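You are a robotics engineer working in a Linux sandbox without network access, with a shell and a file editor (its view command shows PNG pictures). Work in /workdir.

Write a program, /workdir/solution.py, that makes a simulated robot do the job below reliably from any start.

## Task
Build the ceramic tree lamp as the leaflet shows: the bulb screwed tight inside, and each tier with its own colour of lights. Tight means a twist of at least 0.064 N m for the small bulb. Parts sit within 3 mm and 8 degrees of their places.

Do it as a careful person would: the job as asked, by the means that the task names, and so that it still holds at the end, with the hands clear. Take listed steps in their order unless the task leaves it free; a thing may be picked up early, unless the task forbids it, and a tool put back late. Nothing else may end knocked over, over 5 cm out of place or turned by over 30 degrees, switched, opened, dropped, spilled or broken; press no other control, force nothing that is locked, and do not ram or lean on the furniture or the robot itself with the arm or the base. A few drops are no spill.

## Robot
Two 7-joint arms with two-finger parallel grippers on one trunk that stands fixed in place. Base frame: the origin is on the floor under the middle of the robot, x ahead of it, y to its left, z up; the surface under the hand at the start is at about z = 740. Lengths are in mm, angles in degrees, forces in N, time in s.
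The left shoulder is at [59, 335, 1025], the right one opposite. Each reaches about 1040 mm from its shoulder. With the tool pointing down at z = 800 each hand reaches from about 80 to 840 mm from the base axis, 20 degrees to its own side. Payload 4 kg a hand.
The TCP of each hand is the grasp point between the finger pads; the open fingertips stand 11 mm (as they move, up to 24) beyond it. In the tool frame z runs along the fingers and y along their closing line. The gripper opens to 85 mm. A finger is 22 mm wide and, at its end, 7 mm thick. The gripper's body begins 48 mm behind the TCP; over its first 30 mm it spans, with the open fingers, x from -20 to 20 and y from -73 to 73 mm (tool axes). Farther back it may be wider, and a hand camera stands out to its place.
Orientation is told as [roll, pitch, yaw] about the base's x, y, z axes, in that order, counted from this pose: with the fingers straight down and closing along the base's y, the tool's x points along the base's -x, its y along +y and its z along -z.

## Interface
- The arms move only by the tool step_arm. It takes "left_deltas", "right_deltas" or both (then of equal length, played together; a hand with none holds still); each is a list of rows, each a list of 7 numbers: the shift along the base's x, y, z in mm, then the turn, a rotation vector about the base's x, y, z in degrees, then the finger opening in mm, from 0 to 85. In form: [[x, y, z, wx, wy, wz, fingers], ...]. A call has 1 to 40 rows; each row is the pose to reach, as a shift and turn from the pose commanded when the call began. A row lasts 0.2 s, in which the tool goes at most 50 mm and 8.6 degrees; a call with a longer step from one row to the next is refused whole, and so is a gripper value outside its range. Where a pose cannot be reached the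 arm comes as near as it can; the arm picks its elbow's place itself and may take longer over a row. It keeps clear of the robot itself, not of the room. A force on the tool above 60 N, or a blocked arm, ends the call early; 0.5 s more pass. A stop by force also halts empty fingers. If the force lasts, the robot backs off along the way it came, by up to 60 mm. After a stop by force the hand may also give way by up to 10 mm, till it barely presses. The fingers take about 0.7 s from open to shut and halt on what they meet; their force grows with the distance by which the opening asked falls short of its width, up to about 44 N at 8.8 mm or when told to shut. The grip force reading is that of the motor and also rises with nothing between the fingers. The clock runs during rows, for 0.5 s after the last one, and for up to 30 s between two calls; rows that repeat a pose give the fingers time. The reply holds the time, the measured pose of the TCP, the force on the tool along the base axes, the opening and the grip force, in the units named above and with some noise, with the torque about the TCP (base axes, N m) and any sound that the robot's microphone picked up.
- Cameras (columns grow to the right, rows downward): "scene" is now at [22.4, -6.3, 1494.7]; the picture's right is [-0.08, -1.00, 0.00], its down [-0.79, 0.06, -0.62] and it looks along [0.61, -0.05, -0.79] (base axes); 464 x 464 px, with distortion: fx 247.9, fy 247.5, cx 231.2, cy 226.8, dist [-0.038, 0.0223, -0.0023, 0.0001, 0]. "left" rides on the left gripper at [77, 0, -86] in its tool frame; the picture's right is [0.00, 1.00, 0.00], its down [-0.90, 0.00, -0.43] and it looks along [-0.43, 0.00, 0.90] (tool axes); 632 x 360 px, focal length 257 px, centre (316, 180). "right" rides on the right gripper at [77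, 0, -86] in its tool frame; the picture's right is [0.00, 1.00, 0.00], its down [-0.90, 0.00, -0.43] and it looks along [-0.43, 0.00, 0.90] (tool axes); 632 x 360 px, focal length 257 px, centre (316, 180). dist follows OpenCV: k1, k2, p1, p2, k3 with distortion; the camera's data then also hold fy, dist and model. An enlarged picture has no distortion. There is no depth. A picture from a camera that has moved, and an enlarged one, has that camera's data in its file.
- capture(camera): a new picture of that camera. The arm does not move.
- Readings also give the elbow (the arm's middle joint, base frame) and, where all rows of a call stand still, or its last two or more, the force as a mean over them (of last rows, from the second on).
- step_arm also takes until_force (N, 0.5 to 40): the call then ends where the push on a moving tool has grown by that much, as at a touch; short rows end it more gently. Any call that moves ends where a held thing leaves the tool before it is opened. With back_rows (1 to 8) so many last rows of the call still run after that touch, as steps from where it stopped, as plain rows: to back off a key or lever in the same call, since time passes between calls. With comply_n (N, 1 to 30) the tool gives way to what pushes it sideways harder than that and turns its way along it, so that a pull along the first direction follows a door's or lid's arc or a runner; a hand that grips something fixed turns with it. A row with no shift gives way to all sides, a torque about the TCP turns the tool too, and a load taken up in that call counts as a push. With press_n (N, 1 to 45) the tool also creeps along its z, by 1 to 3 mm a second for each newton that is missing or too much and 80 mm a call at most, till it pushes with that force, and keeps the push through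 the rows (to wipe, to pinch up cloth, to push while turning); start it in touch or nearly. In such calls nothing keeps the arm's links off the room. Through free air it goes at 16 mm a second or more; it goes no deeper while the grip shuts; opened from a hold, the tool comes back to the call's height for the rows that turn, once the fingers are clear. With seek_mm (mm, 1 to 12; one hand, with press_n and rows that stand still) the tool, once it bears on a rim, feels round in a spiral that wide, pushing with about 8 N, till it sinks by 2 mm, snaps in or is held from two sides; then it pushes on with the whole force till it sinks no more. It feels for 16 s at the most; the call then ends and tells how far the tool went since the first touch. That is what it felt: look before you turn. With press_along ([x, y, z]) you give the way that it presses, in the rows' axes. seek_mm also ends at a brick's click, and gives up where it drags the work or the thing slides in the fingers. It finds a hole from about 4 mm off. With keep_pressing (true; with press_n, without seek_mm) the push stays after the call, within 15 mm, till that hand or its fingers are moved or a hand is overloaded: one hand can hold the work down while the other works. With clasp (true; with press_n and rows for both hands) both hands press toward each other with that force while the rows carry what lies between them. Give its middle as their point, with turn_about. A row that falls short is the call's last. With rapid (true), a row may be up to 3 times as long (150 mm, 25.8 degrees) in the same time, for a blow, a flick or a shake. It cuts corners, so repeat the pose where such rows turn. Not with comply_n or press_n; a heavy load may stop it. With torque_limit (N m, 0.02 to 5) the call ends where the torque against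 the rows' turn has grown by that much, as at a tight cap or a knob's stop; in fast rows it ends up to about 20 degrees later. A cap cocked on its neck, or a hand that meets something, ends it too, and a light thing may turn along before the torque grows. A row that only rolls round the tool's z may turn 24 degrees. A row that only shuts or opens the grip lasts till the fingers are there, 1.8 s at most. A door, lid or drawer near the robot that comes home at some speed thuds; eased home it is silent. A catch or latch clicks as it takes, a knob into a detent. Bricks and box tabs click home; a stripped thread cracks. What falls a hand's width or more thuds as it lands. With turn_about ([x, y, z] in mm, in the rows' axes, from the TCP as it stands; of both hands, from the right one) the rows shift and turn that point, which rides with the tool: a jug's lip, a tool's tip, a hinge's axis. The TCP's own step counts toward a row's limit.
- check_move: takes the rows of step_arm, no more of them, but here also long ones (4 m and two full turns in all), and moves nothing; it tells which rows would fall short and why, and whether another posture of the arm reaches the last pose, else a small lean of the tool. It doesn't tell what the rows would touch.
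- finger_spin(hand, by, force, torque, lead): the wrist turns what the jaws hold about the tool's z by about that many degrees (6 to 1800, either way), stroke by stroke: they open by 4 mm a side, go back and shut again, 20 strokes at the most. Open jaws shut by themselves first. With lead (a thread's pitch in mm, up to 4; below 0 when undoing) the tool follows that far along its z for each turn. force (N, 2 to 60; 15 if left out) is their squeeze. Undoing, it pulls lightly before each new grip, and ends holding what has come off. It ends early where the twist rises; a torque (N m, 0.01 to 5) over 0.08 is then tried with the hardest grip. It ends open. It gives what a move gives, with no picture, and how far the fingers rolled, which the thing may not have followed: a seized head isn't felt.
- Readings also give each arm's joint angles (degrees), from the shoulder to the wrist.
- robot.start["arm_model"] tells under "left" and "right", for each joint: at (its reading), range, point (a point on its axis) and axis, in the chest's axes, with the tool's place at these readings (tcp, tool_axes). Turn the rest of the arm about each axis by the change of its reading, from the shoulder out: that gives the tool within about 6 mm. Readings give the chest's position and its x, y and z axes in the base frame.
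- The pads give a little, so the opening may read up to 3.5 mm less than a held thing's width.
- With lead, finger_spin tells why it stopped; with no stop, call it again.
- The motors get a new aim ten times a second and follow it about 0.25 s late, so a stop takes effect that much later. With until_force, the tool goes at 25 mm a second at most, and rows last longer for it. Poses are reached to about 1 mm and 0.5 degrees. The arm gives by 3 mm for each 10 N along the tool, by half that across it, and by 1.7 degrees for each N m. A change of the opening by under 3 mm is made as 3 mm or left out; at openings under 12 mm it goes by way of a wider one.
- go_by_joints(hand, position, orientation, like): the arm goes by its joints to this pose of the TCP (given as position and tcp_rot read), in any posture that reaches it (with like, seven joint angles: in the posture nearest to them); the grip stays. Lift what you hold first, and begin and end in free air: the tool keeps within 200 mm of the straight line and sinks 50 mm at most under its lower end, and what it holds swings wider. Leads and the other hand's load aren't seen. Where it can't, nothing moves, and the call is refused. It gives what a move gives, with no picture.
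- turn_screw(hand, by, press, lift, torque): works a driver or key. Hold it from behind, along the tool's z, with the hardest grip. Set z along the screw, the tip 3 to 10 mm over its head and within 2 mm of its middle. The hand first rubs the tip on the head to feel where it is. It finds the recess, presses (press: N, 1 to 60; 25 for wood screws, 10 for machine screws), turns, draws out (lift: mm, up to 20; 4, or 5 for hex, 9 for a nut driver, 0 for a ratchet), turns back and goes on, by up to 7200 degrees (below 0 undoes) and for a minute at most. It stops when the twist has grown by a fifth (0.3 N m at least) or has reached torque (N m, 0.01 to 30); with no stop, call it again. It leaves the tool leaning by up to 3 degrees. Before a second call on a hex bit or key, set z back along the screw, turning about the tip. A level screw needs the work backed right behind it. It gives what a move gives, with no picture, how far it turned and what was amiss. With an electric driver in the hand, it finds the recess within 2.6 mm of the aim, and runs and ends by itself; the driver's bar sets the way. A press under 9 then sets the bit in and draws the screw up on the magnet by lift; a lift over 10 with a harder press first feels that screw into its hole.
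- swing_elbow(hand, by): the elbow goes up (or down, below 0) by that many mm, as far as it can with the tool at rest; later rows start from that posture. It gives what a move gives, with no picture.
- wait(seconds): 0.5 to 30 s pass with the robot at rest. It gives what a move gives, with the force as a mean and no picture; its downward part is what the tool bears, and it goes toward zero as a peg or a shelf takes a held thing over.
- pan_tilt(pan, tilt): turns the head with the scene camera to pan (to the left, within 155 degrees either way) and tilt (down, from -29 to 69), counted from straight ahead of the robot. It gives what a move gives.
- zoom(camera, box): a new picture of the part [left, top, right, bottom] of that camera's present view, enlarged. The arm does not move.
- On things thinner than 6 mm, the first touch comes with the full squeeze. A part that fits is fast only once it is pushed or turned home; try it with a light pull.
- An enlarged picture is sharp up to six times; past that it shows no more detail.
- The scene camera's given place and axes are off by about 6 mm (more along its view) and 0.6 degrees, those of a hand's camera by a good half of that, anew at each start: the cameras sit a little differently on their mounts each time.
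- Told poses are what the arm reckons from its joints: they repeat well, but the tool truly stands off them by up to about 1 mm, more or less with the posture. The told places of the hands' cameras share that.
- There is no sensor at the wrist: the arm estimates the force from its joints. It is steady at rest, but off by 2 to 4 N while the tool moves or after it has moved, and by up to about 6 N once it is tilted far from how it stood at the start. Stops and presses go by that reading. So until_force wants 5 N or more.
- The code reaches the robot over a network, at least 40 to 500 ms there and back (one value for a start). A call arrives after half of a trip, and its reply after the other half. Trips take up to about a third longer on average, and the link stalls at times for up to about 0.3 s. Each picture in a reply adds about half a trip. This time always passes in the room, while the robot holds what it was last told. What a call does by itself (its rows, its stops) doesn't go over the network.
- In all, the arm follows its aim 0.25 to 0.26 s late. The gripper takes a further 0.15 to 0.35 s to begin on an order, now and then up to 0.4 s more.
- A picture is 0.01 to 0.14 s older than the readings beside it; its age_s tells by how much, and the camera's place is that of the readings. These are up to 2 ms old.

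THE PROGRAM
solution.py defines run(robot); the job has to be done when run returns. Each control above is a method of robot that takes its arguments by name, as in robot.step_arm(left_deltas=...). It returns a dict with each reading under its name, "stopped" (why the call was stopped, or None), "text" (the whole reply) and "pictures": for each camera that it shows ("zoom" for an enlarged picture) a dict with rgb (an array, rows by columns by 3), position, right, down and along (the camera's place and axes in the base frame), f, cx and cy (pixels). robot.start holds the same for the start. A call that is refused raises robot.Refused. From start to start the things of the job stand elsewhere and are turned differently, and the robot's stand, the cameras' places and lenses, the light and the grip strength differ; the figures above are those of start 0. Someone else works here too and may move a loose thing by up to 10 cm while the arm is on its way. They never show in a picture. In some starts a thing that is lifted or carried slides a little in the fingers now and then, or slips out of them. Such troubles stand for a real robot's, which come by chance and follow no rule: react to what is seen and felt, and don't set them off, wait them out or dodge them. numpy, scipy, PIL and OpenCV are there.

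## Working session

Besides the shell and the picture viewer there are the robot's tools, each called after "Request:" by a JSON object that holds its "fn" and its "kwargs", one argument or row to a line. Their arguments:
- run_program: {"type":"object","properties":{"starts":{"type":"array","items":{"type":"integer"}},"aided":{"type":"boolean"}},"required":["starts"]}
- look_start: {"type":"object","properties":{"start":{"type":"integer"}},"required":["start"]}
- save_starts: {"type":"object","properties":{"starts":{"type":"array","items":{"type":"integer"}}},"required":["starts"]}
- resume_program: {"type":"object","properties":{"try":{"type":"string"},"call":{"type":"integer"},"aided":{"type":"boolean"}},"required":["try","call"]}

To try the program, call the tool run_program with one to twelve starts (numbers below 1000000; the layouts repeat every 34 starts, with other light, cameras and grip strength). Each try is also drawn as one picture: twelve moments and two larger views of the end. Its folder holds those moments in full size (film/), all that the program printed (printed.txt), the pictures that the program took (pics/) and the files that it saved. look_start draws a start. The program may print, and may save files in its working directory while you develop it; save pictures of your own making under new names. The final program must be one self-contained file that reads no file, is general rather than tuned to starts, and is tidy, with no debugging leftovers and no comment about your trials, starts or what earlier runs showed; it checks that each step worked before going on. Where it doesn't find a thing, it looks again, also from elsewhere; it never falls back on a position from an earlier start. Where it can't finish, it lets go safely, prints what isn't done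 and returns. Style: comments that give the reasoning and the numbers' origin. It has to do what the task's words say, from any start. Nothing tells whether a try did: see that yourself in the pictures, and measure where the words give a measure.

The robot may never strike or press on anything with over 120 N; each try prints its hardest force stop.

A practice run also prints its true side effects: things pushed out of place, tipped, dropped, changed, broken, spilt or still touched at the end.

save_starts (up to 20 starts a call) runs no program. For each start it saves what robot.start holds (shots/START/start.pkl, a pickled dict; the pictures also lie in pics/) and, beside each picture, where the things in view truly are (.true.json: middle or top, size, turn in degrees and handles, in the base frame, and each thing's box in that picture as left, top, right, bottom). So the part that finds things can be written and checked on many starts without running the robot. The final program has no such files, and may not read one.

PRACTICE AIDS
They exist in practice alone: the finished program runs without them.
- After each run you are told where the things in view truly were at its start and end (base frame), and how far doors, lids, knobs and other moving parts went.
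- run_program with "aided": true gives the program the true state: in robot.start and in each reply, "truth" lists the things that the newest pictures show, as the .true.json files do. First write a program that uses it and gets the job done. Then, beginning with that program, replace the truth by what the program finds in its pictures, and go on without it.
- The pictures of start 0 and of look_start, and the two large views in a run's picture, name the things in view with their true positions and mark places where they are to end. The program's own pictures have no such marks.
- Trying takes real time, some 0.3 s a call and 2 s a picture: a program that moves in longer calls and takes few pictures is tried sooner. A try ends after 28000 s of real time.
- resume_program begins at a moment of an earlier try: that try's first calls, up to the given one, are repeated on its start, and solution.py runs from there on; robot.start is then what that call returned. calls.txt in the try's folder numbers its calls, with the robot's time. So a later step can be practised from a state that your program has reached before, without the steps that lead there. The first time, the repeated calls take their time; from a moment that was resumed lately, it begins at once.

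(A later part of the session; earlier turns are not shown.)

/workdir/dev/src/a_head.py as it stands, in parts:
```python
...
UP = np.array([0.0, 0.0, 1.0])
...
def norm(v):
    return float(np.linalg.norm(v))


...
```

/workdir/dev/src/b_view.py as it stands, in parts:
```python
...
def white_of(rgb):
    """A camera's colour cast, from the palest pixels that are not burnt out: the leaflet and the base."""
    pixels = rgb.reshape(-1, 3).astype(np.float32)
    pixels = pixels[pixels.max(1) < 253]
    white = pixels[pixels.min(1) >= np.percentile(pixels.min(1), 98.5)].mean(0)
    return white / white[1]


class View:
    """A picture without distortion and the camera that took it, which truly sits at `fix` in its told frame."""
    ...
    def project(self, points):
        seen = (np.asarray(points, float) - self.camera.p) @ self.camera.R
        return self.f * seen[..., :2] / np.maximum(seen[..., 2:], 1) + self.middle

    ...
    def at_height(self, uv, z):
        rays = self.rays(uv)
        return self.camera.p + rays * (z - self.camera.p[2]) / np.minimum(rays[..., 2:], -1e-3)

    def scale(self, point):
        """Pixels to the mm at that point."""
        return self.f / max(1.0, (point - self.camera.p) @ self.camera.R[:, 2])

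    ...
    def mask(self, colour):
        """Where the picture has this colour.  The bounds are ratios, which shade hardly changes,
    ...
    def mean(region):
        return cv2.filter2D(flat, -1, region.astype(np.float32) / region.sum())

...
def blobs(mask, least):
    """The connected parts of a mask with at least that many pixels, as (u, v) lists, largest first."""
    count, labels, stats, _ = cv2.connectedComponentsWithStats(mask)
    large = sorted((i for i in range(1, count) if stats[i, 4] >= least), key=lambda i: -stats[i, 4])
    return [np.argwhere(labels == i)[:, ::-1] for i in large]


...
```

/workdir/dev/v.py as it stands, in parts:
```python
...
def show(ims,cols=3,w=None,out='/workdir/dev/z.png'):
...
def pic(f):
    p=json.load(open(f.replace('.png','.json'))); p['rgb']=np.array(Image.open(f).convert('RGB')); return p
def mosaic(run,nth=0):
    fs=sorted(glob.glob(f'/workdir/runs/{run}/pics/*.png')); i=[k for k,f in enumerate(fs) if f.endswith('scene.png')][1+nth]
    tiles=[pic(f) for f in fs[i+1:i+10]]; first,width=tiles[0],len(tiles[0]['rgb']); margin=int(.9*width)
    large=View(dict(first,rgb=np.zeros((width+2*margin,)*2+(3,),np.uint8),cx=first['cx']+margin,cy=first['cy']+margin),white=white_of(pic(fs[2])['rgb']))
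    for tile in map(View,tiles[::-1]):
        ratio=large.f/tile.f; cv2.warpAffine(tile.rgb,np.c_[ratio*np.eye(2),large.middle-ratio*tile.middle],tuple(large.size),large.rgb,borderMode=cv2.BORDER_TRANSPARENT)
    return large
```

```bash
cd /workdir; grep -B6 -A8 "does not go home" runs/036_start410/log.txt | cut -c1-150; grep -B24 -A12 "does not go home" runs/036_start419/log.txt | grep -v "feel \[[-0-9. ]*\] stopped in row [0-9]* (.* [789]\.[0-9]* " | cut -c1-150
cat > dev/ends.py <<'E'
# end pictures: the lamp cut out of the program's last overview
from v import *
import os
ims=[]
for d in sorted(glob.glob(f'/workdir/runs/{sys.argv[1]}_start*')):
    fs=sorted(glob.glob(d+'/pics/*.png'),key=lambda f:int(os.path.basename(f).split('_')[0]))
    i=[k for k,f in enumerate(fs) if f.endswith('scene.png')][-1]
    tiles=[pic(f) for f in fs[i+1:i+10]]
    if len(tiles)<9: print(d,'no overview'); continue
    first,width=tiles[0],len(tiles[0]['rgb']); margin=int(.9*width)
    large=View(dict(first,rgb=np.zeros((width+2*margin,)*2+(3,),np.uint8),cx=first['cx']+margin,cy=first['cy']+margin),white=white_of(pic(fs[2])['rgb']))
    for tile in map(View,tiles[::-1]):
        ratio=large.f/tile.f; cv2.warpAffine(tile.rgb,np.c_[ratio*np.eye(2),large.middle-ratio*tile.middle],tuple(large.size),large.rgb,borderMode=cv2.BORDER_TRANSPARENT)
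    g=max(blobs(cv2.morphologyEx(large.mask('green'),cv2.MORPH_OPEN,np.ones((7,7),np.uint8)),50),key=lambda b:len(b)*np.exp(-norm(b.mean(0)-large.size/2)/300)); p=large.at_height(g.mean(0),830); s=380/300/large.scale(p)*1.15; m=large.project(p+30*UP)
    im=cv2.warpAffine(large.rgb,np.array([[s,0,150-s*m[0]],[0,s,175-s*m[1]]]),(300,370),flags=cv2.INTER_AREA)
    cv2.putText(im,d.split('start')[-1],(4,18),0,.6,(0,0,0),3); cv2.putText(im,d.split('start')[-1],(4,18),0,.6,(255,255,255),1); ims.append(im)
show(ims,6)
E
cd dev; python3 ends.py 036
```

```text
  844   #82 close (0.87 False) [0.1 0.1 0.0] 0.00
  853   #83 gripped 0.75 [0.3 -0.6 0.0] [0.0 0.0 0.0] 12.40
  855 put blue light [663.2 -211.0 877.2] [45.0 0.0 -0.0]
  861   #84 hover 0.49 [-1.3 -1.1 -2.6] [0.0 4.0 0.0] 12.70
  861   #85 mouth [0.1 0.0 0.0]
  872   #86 deep stopped in row 5 (right hand): the force on the tool changed by as much as was asked; the commanded pose now lies on the row's line, 
Trying again: the blue light does not go home.
  872 TROUBLE ([660.8 -212.4 928.3] 12.70)
  874 == step blue after call 389
  874 put blue light [663.2 -211.0 877.2] [45.0 4.0 -0.0]
  878   #87 hover 0.52 [-0.0 0.6 -0.8] [0.0 0.0 0.0] 12.70
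  878   #88 mouth [0.4 -0.3 0.0]
  888   #89 deep stopped in row 5 (right hand): the force on the tool changed by as much as was asked; the commanded pose now lies on the row's line, 
Trying again: the blue light does not go home.
  888 TROUBLE ([661.1 -211.8 928.6] 12.70)
  890 put blue light [528.4 -116.8 747.0] [45.1 4.0 -0.0]
  896   #90 hover 0.52 [-0.2 -0.5 1.5] [-0.0 0.5 0.0] 12.70
  896   #91 mouth [-1.2 0.2 0.0]
  902   feel [0.0 0.0 0.0] stopped in row 10 (right hand) 8.07 [1.3 -0.8 1.2] 12.40
  907   feel [1.7 0.0 0.0] stopped in row 8 (right hand): 7.87 [0.8 -0.5 0.9] 12.40
  912   feel [-1.7 0.0 0.0] stopped in row 7 (right hand): 7.97 [0.8 -1.0 0.3] 12.40
  917   feel [0.9 1.5 0.0] stopped in row 7 (right hand): 8.07 [0.1 -1.0 0.3] 12.40
  912 == step tip after call 456
  912 take tip left 0.03 [45.2 0.0 -0.0] [371.9 565.2 795.6] 18.00 16.00
  916   #113 wide
  916   #114 close (0.78 True) [1.6 0.0 0.0] 9.58
  924   #115 gripped 1 [0.3 -0.2 -0.0] [0.0 0.0 -0.0] 18.10
  926 put tip [467.4 267.8 912.0] [31.7 0.0 -0.2]
  932   #116 hover 1 [-0.0 0.1 -0.1] [-0.0 0.0 0.0] 18.10
  981   feel [-1.1 3.2 0.0] stopped in row 8 (left hand):  10.24 [-0.4 -0.2 2.2] 18.10
  985   feel [-2.8 2.0 0.0] stopped in row 5 (left hand):  12.34 [-1.8 0.4 0.5] 18.10
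  989   feel [-3.4 0.0 0.0] stopped in row 7 (left hand):  12.34 [-3.1 -0.3 1.0] 18.10
  998   feel [-1.1 -3.2 0.0] stopped in row 5 (left hand):  11.94 [-1.5 1.1 0.3] 18.10
 1007   feel [2.8 -2.0 0.0] stopped in row 7 (left hand):  10.44 [-1.5 0.9 0.2] 18.10
Trying again: the tip does not go home.
 1008 TROUBLE ([470.2 265.0 981.6] 18.10)
 1009 == step tip after call 522
 1009 put tip [467.4 267.8 912.0] [346.7 0.0 -0.2]
 1014   #117 hover 1 [-0.0 0.1 0.0] [-0.0 0.0 -0.0] 18.10
 1019   feel [0.0 0.0 0.0] stopped in row 7 (left hand):  10.85 [-1.8 0.6 -0.6] 18.10
 1023   feel [1.7 0.0 0.0] stopped in row 6 (left hand):  11.75 [-0.9 1.0 0.3] 18.10
 1027   feel [-1.7 0.0 0.0] stopped in row 7 (left hand):  11.75 [-2.0 1.5 -0.3] 18.10
 1032   feel [0.9 1.5 0.0] stopped in row 8 (left hand):  11.85 [-0.5 0.6 1.3] 18.10
 1036   feel [-0.9 -1.5 0.0] stopped in row 7 (left hand):  11.95 [-2.1 0.1 0.6] 18.10
 1040   feel [-0.8 1.5 0.0] stopped in row 7 (left hand):  11.85 [-2.2 -1.1 1.9] 18.10
 1044   feel [0.8 -1.5 0.0] stopped in row 8 (left hand):  10.85 [-1.5 1.0 0.5] 18.10
 1049   feel [3.4 0.0 0.0] stopped in row 7 (left hand):  11.65 [-2.6 0.7 0.8] 18.10
 1053   feel [2.8 2.0 0.0] stopped in row 8 (left hand):  11.55 [-3.0 0.2 1.6] 18.10
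 1057   feel [1.1 3.2 0.0] stopped in row 6 (left hand):  11.85 [-0.9 0.8 2.2] 18.10
 1062   feel [-1.1 3.2 0.0] stopped in row 6 (left hand):  12.15 [-0.3 -0.2 1.0] 18.10
 1066   feel [-2.8 2.0 0.0] stopped in row 8 (left hand):  11.95 [-0.1 -0.5 0.9] 18.10
 1070   feel [-3.4 0.0 0.0] stopped in row 8 (left hand):  12.05 [-2.4 -0.7 2.1] 18.10
 1075   feel [-2.8 -2.0 0.0] stopped in row 8 (left hand):  12.05 [-2.5 0.1 -0.1] 18.10
 1079   feel [-1.1 -3.2 0.0] stopped in row 8 (left hand):  12.15 [-0.8 -0.6 0.7] 18.10
 1084   feel [1.1 -3.2 0.0] stopped in row 8 (left hand):  11.55 [-2.6 -0.6 0.4] 18.10
 1088   feel [2.8 -2.0 0.0] stopped in row 7 (left hand):  11.65 [-1.6 -0.9 0.1] 18.10
Trying again: the tip does not go home.
 1089 TROUBLE ([469.6 265.5 983.3] 18.10)
 1090 put tip [530.7 436.3 740.0] [344.7 0.0 -0.2]
 1096   #118 hover 1 [0.0 -0.1 0.1] [0.0 -0.0 -0.0] 17.80
 1104   feel [0.0 0.0 0.0] stopped in row 19 (left hand): 0.39 [-2.1 -0.8 1.2] 17.80
 1114 straighten left [-35.4 25.4 59.6 96.2 -14.8 90.1 22.6] [-77.4 18.3 -1.1 94.7 0.4 87.3 0.0]
 1114   #119 over 2
 1114 == step tip after call 598
 1126   #120 lamp ([0.4 1.7 0.0] [-1.1 0.4 0.0] [-0.7 -0.5 0.0] [1.0 -0.2 0.0])
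 1126 == step tip after call 601
 1126 take tip left 0.04 [359.5 0.0 -0.0] [528.3 437.3 795.6] 18.00 16.00
 1132   #121 wide
 1132   #122 close (0.77 True) [1.5 -0.4 0.0] -2.85
 1141   #123 gripped 1 [0.1 0.7 -0.0] [-0.0 0.0 -0.0] 18.10
 1143 put tip [467.4 267.8 912.0] [32.0 0.3 0.3]
 1148   #124 hover 1 [0.1 -0.2 0.9] [0.0 -0.2 0.0] 18.10
 1200   feel [-2.8 2.0 0.0] stopped in row 5 (left hand):  11.86 [-1.4 1.2 1.6] 18.10
 1204   feel [-3.4 0.0 0.0] stopped in row 7 (left hand):  11.66 [-1.1 -0.3 0.6] 18.10
 1209   feel [-2.8 -2.0 0.0] stopped in row 7 (left hand):  11.66 [-2.5 0.0 1.1] 18.10
 1213   feel [-1.1 -3.2 0.0] stopped in row 8 (left hand):  11.76 [-1.5 -1.4 0.8] 18.10
 1217   feel [1.1 -3.2 0.0] stopped in row 7 (left hand):  11.86 [-1.3 -0.8 1.4] 18.10
Trying again: the tip does not go home.
 1223 TROUBLE ([470.4 264.3 978.7] 18.10)
 1224 == step tip after call 667
 1224 put tip [467.4 267.8 912.0] [347.0 0.1 0.3]
 1229   #125 hover 1 [0.0 0.0 0.5] [-0.0 -0.1 0.0] 18.10
 1234   feel [0.0 0.0 0.0] stopped in row 7 (left hand):  11.87 [-1.6 0.1 2.6] 18.10
 1238   feel [1.7 0.0 0.0] stopped in row 8 (left hand):  11.37 [-1.8 -1.2 -0.1] 18.10
 1242   feel [-1.7 0.0 0.0] stopped in row 6 (left hand):  12.37 [-2.2 -0.8 1.4] 18.10
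 1247   feel [0.9 1.5 0.0] stopped in row 9 (left hand):  11.27 [-2.5 -0.6 1.0] 18.10
 1251   feel [-0.9 -1.5 0.0] stopped in row 6 (left hand):  12.17 [-1.3 0.6 1.0] 18.10
 1255   feel [-0.8 1.5 0.0] stopped in row 7 (left hand):  12.27 [-1.5 0.2 0.9] 18.10
 1259   feel [0.8 -1.5 0.0] stopped in row 7 (left hand):  12.07 [-1.2 0.1 2.0] 18.10
 1264   feel [3.4 0.0 0.0] stopped in row 8 (left hand):  12.27 [-2.1 -0.8 0.0] 18.10
 1268   feel [2.8 2.0 0.0] stopped in row 8 (left hand):  12.17 [-1.6 -1.0 1.8] 18.10
 1272   feel [1.1 3.2 0.0] stopped in row 6 (left hand):  12.47 [-1.8 -0.3 1.1] 18.10
 1276   feel [-1.1 3.2 0.0] stopped in row 7 (left hand):  12.37 [-3.0 1.0 1.6] 18.10
 1281   feel [-2.8 2.0 0.0] stopped in row 8 (left hand):  12.27 [-1.3 0.1 0.9] 18.10
 1285   feel [-3.4 0.0 0.0] stopped in row 7 (left hand):  12.37 [-2.3 -0.6 0.9] 18.10
 1289   feel [-2.8 -2.0 0.0] stopped in row 7 (left hand):  12.37 [-1.6 -0.4 1.1] 18.10
 1294   feel [-1.1 -3.2 0.0] stopped in row 8 (left hand):  12.27 [-1.9 0.6 0.7] 18.10
 1298   feel [1.1 -3.2 0.0] stopped in row 8 (left hand):  11.97 [-1.2 0.1 0.7] 18.10
 1302   feel [2.8 -2.0 0.0] stopped in row 7 (left hand):  12.37 [-0.7 -0.4 1.1] 18.10
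Trying again: the tip does not go home.
 1303 TROUBLE ([470.3 264.8 980.9] 18.10)
 1304 put tip [530.7 436.3 740.0] [345.0 0.0 0.3]
 1310   #126 hover 1 [-0.0 0.0 -0.4] [-0.0 0.1 -0.0] 18.10
 1317   feel [0.0 0.0 0.0] stopped in row 18 (left hand): 0.20 [-1.3 -1.1 0.9] 18.10
 1324   #127 over 2
 1324 == step tip after call 742
 1335   #128 lamp ([-0.3 2.8 0.0] [-0.9 0.3 0.0] [0.7 0.2 0.0] [1.6 1.7 0.0])
 1335 == step tip after call 745
 1335 take tip left 0.02 [18.9 0.0 -0.0] [530.2 436.8 795.6] 18.00 16.00
 1340   #129 wide
 1340   #130 close (0.77 True) [1.2 -0.2 0.0] 0.95
 1348   #131 gripped 0 [0.0 0.0 0.0] [0.0 0.0 0.0] 18.10
```

View /workdir/dev/z.png

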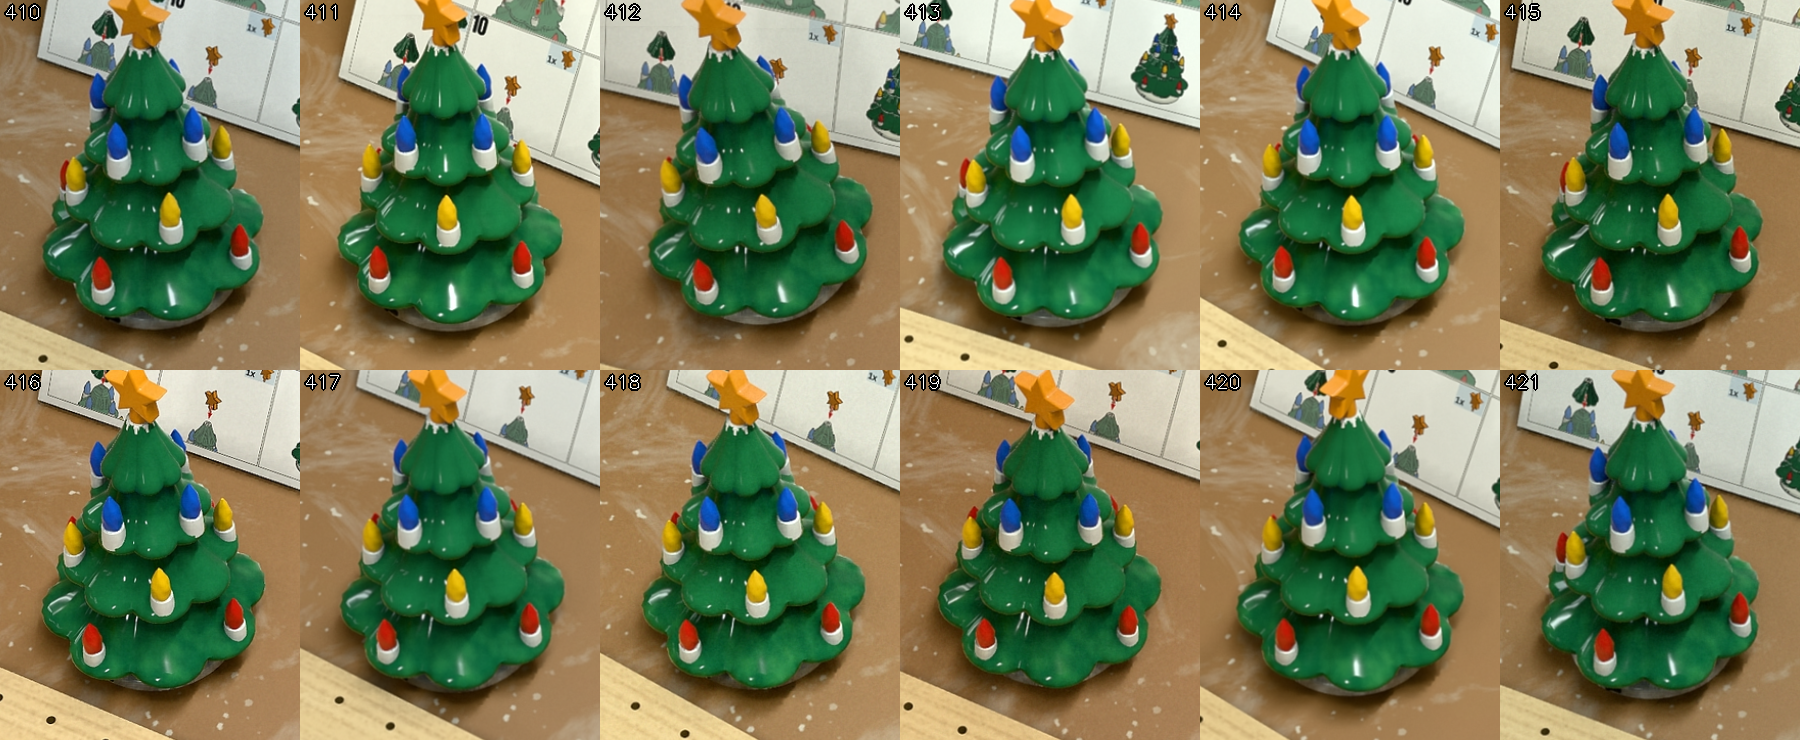

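```bash
cd /workdir; ls; ls dev; cat dev/build.sh; wc -l dev/src/*; ls -d tries/* 2>/dev/null | tail -20
```

```text
__pycache__
dev
pics
runs
shots
solution.py
start0
P9.pkl
_res.py
build.sh
bulbviews.pkl
cl.sh
dbg.py
dig.sh
drop.py
drop1.py
drop2.py
e1.py
e10.py
e11.py
e2.py
e3.py
e4.py
e5.py
e50.py
e51.py
e52.py
e53.py
e54.py
e55.py
e56.py
e57.py
e58.py
e59.py
e6.py
e60.py
e61.py
e62.py
e63.py
e64.py
e65.py
e66.py
e67.py
e68.py
e69.py
e7.py
e70.py
e71.py
e8.py
e9.py
ed.py
ends.py
last_dev_solution.py
lay0.pkl
lay11.pkl
lay2.pkl
lay3.pkl
lay33.pkl
lay49.pkl
lay56.pkl
lay9.pkl
lib0.py
lobes.py
mont.py
p.py
res.sh
sheet.py
sheet0.png
sheet1.png
sheet2.png
slides.py
sr.py
src
stats.py
sum.py
sw.pkl
t1.py
t10.py
t11.py
t12.py
t13.py
t14.py
t15.py
t16.py
t17.py
t18.py
t19.py
t2.py
t20.py
t21.py
t22.py
t23.py
t24.py
t25.py
t3.py
t30.py
t31.py
t32.py
t33.py
t34.py
t35.py
t36.py
t37.py
t38.py
t39.py
t4.py
t40.py
t41.py
t42.py
t43.py
t44.py
t45.py
t5.py
t50.py
t51.py
t52.py
t53.py
t54.py
t55.py
t56.py
t57.py
t58.py
t59.py
t6.py
t60.py
t61.py
t62.py
t63.py
t64.py
t65.py
t66.py
t67.py
t68.py
t69.py
t7.py
t70.py
t71.py
t72.py
t73.py
t74.py
t75.py
t76.py
t8.py
t80.py
t81.py
t82.py
t9.py
u.py
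v.py
z.png
z2.png
#!/bin/bash
# build.sh            -> dev build (with #D lines and dbg.py) ; build.sh final -> clean build ; other args are appended
cd /workdir
if [ "$1" = final ]; then cat dev/src/*.py | grep -v '  #D$' > solution.py; else cat dev/src/*.py dev/dbg.py "$@" > solution.py; fi
python3 -m py_compile solution.py
   123 dev/src/a_head.py
   266 dev/src/b_view.py
   223 dev/src/c_arm.py
   126 dev/src/d_parts.py
   279 dev/src/e_find.py
   111 dev/src/f_room.py
   271 dev/src/g_bench.py
   153 dev/src/h_plan.py
   162 dev/src/i_hands.py
   220 dev/src/j_put.py
   340 dev/src/k_build.py
  2274 total
```

```bash
cd /workdir; cat dev/src/a_head.py dev/src/d_parts.py
```

```text
"""Builds the ceramic tree lamp.  Lengths are in mm, angles in degrees, forces in N."""
import collections
import contextlib
import functools
import itertools
import math

import cv2
import numpy as np
from scipy.optimize import least_squares
from scipy.spatial import ConvexHull, KDTree
from scipy.spatial.distance import cdist
from scipy.spatial.transform import Rotation

TABLE = 740.0                       # height of the table top, from the task
UP = np.array([0.0, 0.0, 1.0])


class Trouble(Exception):
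    """A step did not work out."""


class NoWay(Trouble):
    """No free way was found; nothing has moved."""


class Stuck(Trouble):
    """A part does not go home."""


# ---------------------------------------------------------------- geometry

def about(axis, angle):
    """The matrix of a turn about one of the axes 'x', 'y', 'z'."""
    c, s = math.cos(math.radians(angle)), math.sin(math.radians(angle))
    return np.array({'x': [[1, 0, 0], [0, c, -s], [0, s, c]],
                     'y': [[c, 0, s], [0, 1, 0], [-s, 0, c]],
                     'z': [[c, -s, 0], [s, c, 0], [0, 0, 1]]}[axis])


def turned(vector):
    return Rotation.from_rotvec(vector, degrees=True).as_matrix()


def wrap(angle, period=360.0):
    return (angle + period / 2) % period - period / 2


def bearing(v):
    return math.degrees(math.atan2(v[1], v[0]))


def heading(angle):
    return about('z', angle)[:, 0]


def norm(v):
    return float(np.linalg.norm(v))


def unit(v):
    return v / max(norm(v), 1e-9)


def angle_between(a, b):
    return math.degrees(math.acos(min(1.0, max(-1.0, float(unit(a) @ unit(b))))))


def circle(radius, z=0.0, count=24, x=0.0, y=0.0):
    a = np.linspace(0, 2 * np.pi, count, endpoint=False)
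    return np.c_[x + radius * np.cos(a), y + radius * np.sin(a), np.full(count, float(z))]


class Frame:
    """A place p and axes R (as columns); frame(points) maps points out of the frame."""

    def __init__(self, p=(0, 0, 0), R=None):
        self.p = np.array(p, float)
        self.R = np.eye(3) if R is None else np.array(R, float)

    def __call__(self, points):
        return np.asarray(points, float) @ self.R.T + self.p

    def __mul__(self, other):
        return Frame(self(other.p), self.R @ other.R)

    def inverse(self):
        return Frame(-self.R.T @ self.p, self.R.T)

    def shifted(self, by):
        return Frame(self.p + by, self.R)

    @property
    def yaw(self):
        return bearing(self.R[:, 0])

    @property
    def tilt(self):
        return angle_between(self.R[:, 2], UP)


def standing(p, yaw=0.0):
    return Frame(p, about('z', yaw))


def level_move(points, onto):
    """The shift and turn about z that best take the points onto the others."""
    a, b = (cloud[:, :2] @ (1, 1j) for cloud in (points - points.mean(0), onto - onto.mean(0)))
    R = about('z', np.angle(np.vdot(a, b), deg=True))
    return Frame(onto.mean(0) - R @ points.mean(0), R)


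def tool_pose(p, turn, lean=0.0, roll=0.0):
    """A hand with its camera on the side `turn`.  The fingers point away from straight
    down by `lean` towards that side, and their closing line is off the level by `roll`."""
    return Frame(p, about('z', turn) @ about('x', roll) @ about('y', -lean) @ np.diag([1.0, -1.0, -1.0]))


def attitude(pose):
    """A hand's turn, lean and roll."""
    (_, y0, _), (_, y1, _), (x2, y2, z2) = pose.R
    return np.degrees([math.atan2(-y0, y1) + math.pi, math.atan2(x2, -z2), -math.asin(np.clip(y2, -1, 1))])


# ---------------------------------------------------------------- the parts
# All sizes were measured on the parts, in pictures of the hand cameras.  A part's frame has its
# origin at the middle of its foot and z along its axis.

def lathe(*profile, x=0.0, y=0.0):
    """A round, convex piece from (height, radius) pairs."""
    return np.vstack([circle(radius, z, 20, x, y) for z, radius in profile])


def block(x0, x1, y0, y1, z0, z1):
    return np.array(list(itertools.product((x0, x1), (y0, y1), (z0, z1))), float)


def skin_of(pieces, spacing):
    """Points on the faces of convex pieces, about `spacing` apart."""
    points = []
    for piece in pieces:
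        for corners in piece[ConvexHull(piece).simplices]:
            count = math.ceil(cdist(corners, corners).max() / spacing * 1.5)
            shares = np.array([(i, j, count - i - j) for i in range(count + 1) for j in range(count + 1 - i)])
            points.append(shares @ corners / count)
    points = np.vstack([*pieces, *points])
    return points[np.unique(np.round(points / spacing), axis=0, return_index=True)[1]]


class Shape:
    """A part's colour and convex pieces.  It is held where it is `width` wide, at the height `grip`
    on its axis, with the fingertips one of `depths` beyond that point, from any of so many `sides`.
    `fallen` is how it is turned when it lies on its side; `holes` of that `bore` show from above."""

    fallen = holes = None

    def __init__(self, colour, pieces, **measures):
        self.colour, self.pieces = colour, pieces
        corners = np.vstack(pieces)
        self.height, self.radius = corners[:, 2].max(), np.hypot(*corners[:, :2].T).max()
        self.skin = skin_of(pieces, 3.5 if self.radius < 50 else 5)
        self.__dict__.update(measures)


def tier(skirt, waist, shoulder, collar, sockets, socket_yaw):
    """A tier from its outline's (height, radius) pairs.  The next part rests on the shoulder, round
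    the square collar, which is 12 high.  The sockets' tops are at the (height, radius) given."""
    half, (rim, out) = collar / 2, sockets
    sockets = np.array([out * heading(socket_yaw + 90 * i) + rim * UP for i in range(4)])
    pieces = [lathe((0, skirt), (5, skirt), waist), lathe(waist, shoulder),
              block(-half, half, -half, half, shoulder[0], shoulder[0] + 12)]
    pieces += [lathe((5, 7.5), (rim, 7.5), x=x, y=y) for x, y, _ in sockets]
    return Shape('green', pieces, shoulder=shoulder[0], sockets=sockets, holes=sockets - CHAMFER * UP, bore=HOLE,
                 width=collar, grip=shoulder[0] + 9, depths=(7, 5, 3), sides=4)


def star_point(angle):
    """One of the star's five points, with its bevel; the star's middle is 34 above its foot."""
    flat = np.array([r * heading(angle + a)[:2] for r, a in ((0, 0), (10.5, -36), (20.7, 0), (10.5, 36))])
    return np.array([(x, y * side, 34 + z) for size, y in ((1, 4.6), (0.91, 5.8)) for z, x in size * flat for side in (-1, 1)])


STEM = 11.0                         # length of the stems of the lights and of the star
HOLE = Bore(2.8)                    # the holes for them in the tiers,
TRAY_HOLE = Bore(3.0)               # in the tray,
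CAP_HOLE = Bore(4.0, cap=8.2)       # and in the tip's white cap
SOCKET = Bore(10.0)                 # the bulb's socket
CHAMFER = 1.2                       # in a tier, such a hole's dark part begins this far below the rim
LIGHTS = ('red', 'yellow', 'blue')
TIERS = ('large', 'medium', 'small')
SHAPES = {
    'base': Shape('white', [lathe((0, 61), (20, 60.5), (34, 46)), block(-23, 23, -23, 23, 34, 46)], shoulder=34.0),
    'large': tier(76, (20, 52), (48, 34), 40, (20, 70), 0),
    'medium': tier(61, (20, 40), (46, 27), 31, (20.3, 52), 45),
    'small': tier(43, (19, 25), (44, 18), 20, (20.2, 36), 0),
    'tip': Shape('green', [lathe((0, 26.5), (3, 26.5), (31, 9.3)), lathe((31, 9), (42, 8.2))],
                 holes=np.array([42 * UP]), bore=CAP_HOLE, width=18.0, grip=37, depths=(6, 4), sides=8),
    'star': Shape('yellow', [lathe((0, 2.3), (1, 2.5), (STEM, 2.5)), lathe((STEM, 5.7), (24, 5.7))]
                  + [star_point(72 * i) for i in range(5)], width=12.0, grip=34, depths=(8, 4), sides=2,
                  fallen=about('x', 90)),
    'bulb': Shape('white', [lathe((0, 3.3), (3, 6.3), (16.7, 6.3)),
                            lathe((16.7, 6.8), (24, 10.9), (45.5, 10.9), (56.4, 6.2), (59, 0.5))],
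                  width=21.6, grip=35, depths=(8, 6, 4, 2), sides=24, fallen=about('y', -90)),
    **{colour: Shape(colour, [lathe((0, 2.3), (1, 2.5), (STEM, 2.5)),
                              lathe((10.5, 6.2), (20, 6.6), (24, 5.8), (29, 4.3), (33, 2.6), (37, 0.6))],
                     width=12.4, grip=19, depths=(5.5, 3.5, 2), sides=24, fallen=about('y', -90))
       for colour in LIGHTS},
    # The wooden tray has its origin in its top face, amid the twelve holes, and x towards the star.
    'tray': Shape(None, [block(-185, 185, -44, 44, -18, 0)]),
}
TRAY_TOP = TABLE + 18
TRAY_HOLES = np.array([(43.0 * (i - 2.5), y, 0) for i in range(6) for y in (-21.5, 21.5)])
TRAY_BULB_HOLE = np.array([-158.0, 0, 0])
TRAY_STAR_HOLE = np.array([162.0, 0, 0])
STOCK = {kind: 4 if kind in LIGHTS else 1 for kind in SHAPES if kind != 'tray'}


class Thing:
    def __init__(self, kind, pose):
        self.kind, self.shape, self.pose = kind, SHAPES[kind], pose

    def __str__(self):
        return self.kind + (' light' if self.kind in LIGHTS else ' tier' if self.kind in TIERS else '')

    @property
    def lying(self):
        return self.shape.fallen is not None and self.pose.tilt > 20

    @property
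    def aslant(self):
        """Whether it is a tier or the tip that leans on something."""
        return self.shape.fallen is None and self.pose.tilt > 2

    @property
    def middle(self):
        return self.pose(UP * self.shape.height / 2)

    @property
    def pieces(self):
        return [self.pose(piece) for piece in self.shape.pieces]

    @property
    def skin(self):
        return self.pose(self.shape.skin)

    @property
    def surroundings(self):
        """Points that frame the thing with some room to spare."""
        return np.vstack([self.skin + offset for offset in 8 * np.vstack([np.eye(3), -np.eye(3)])])
```

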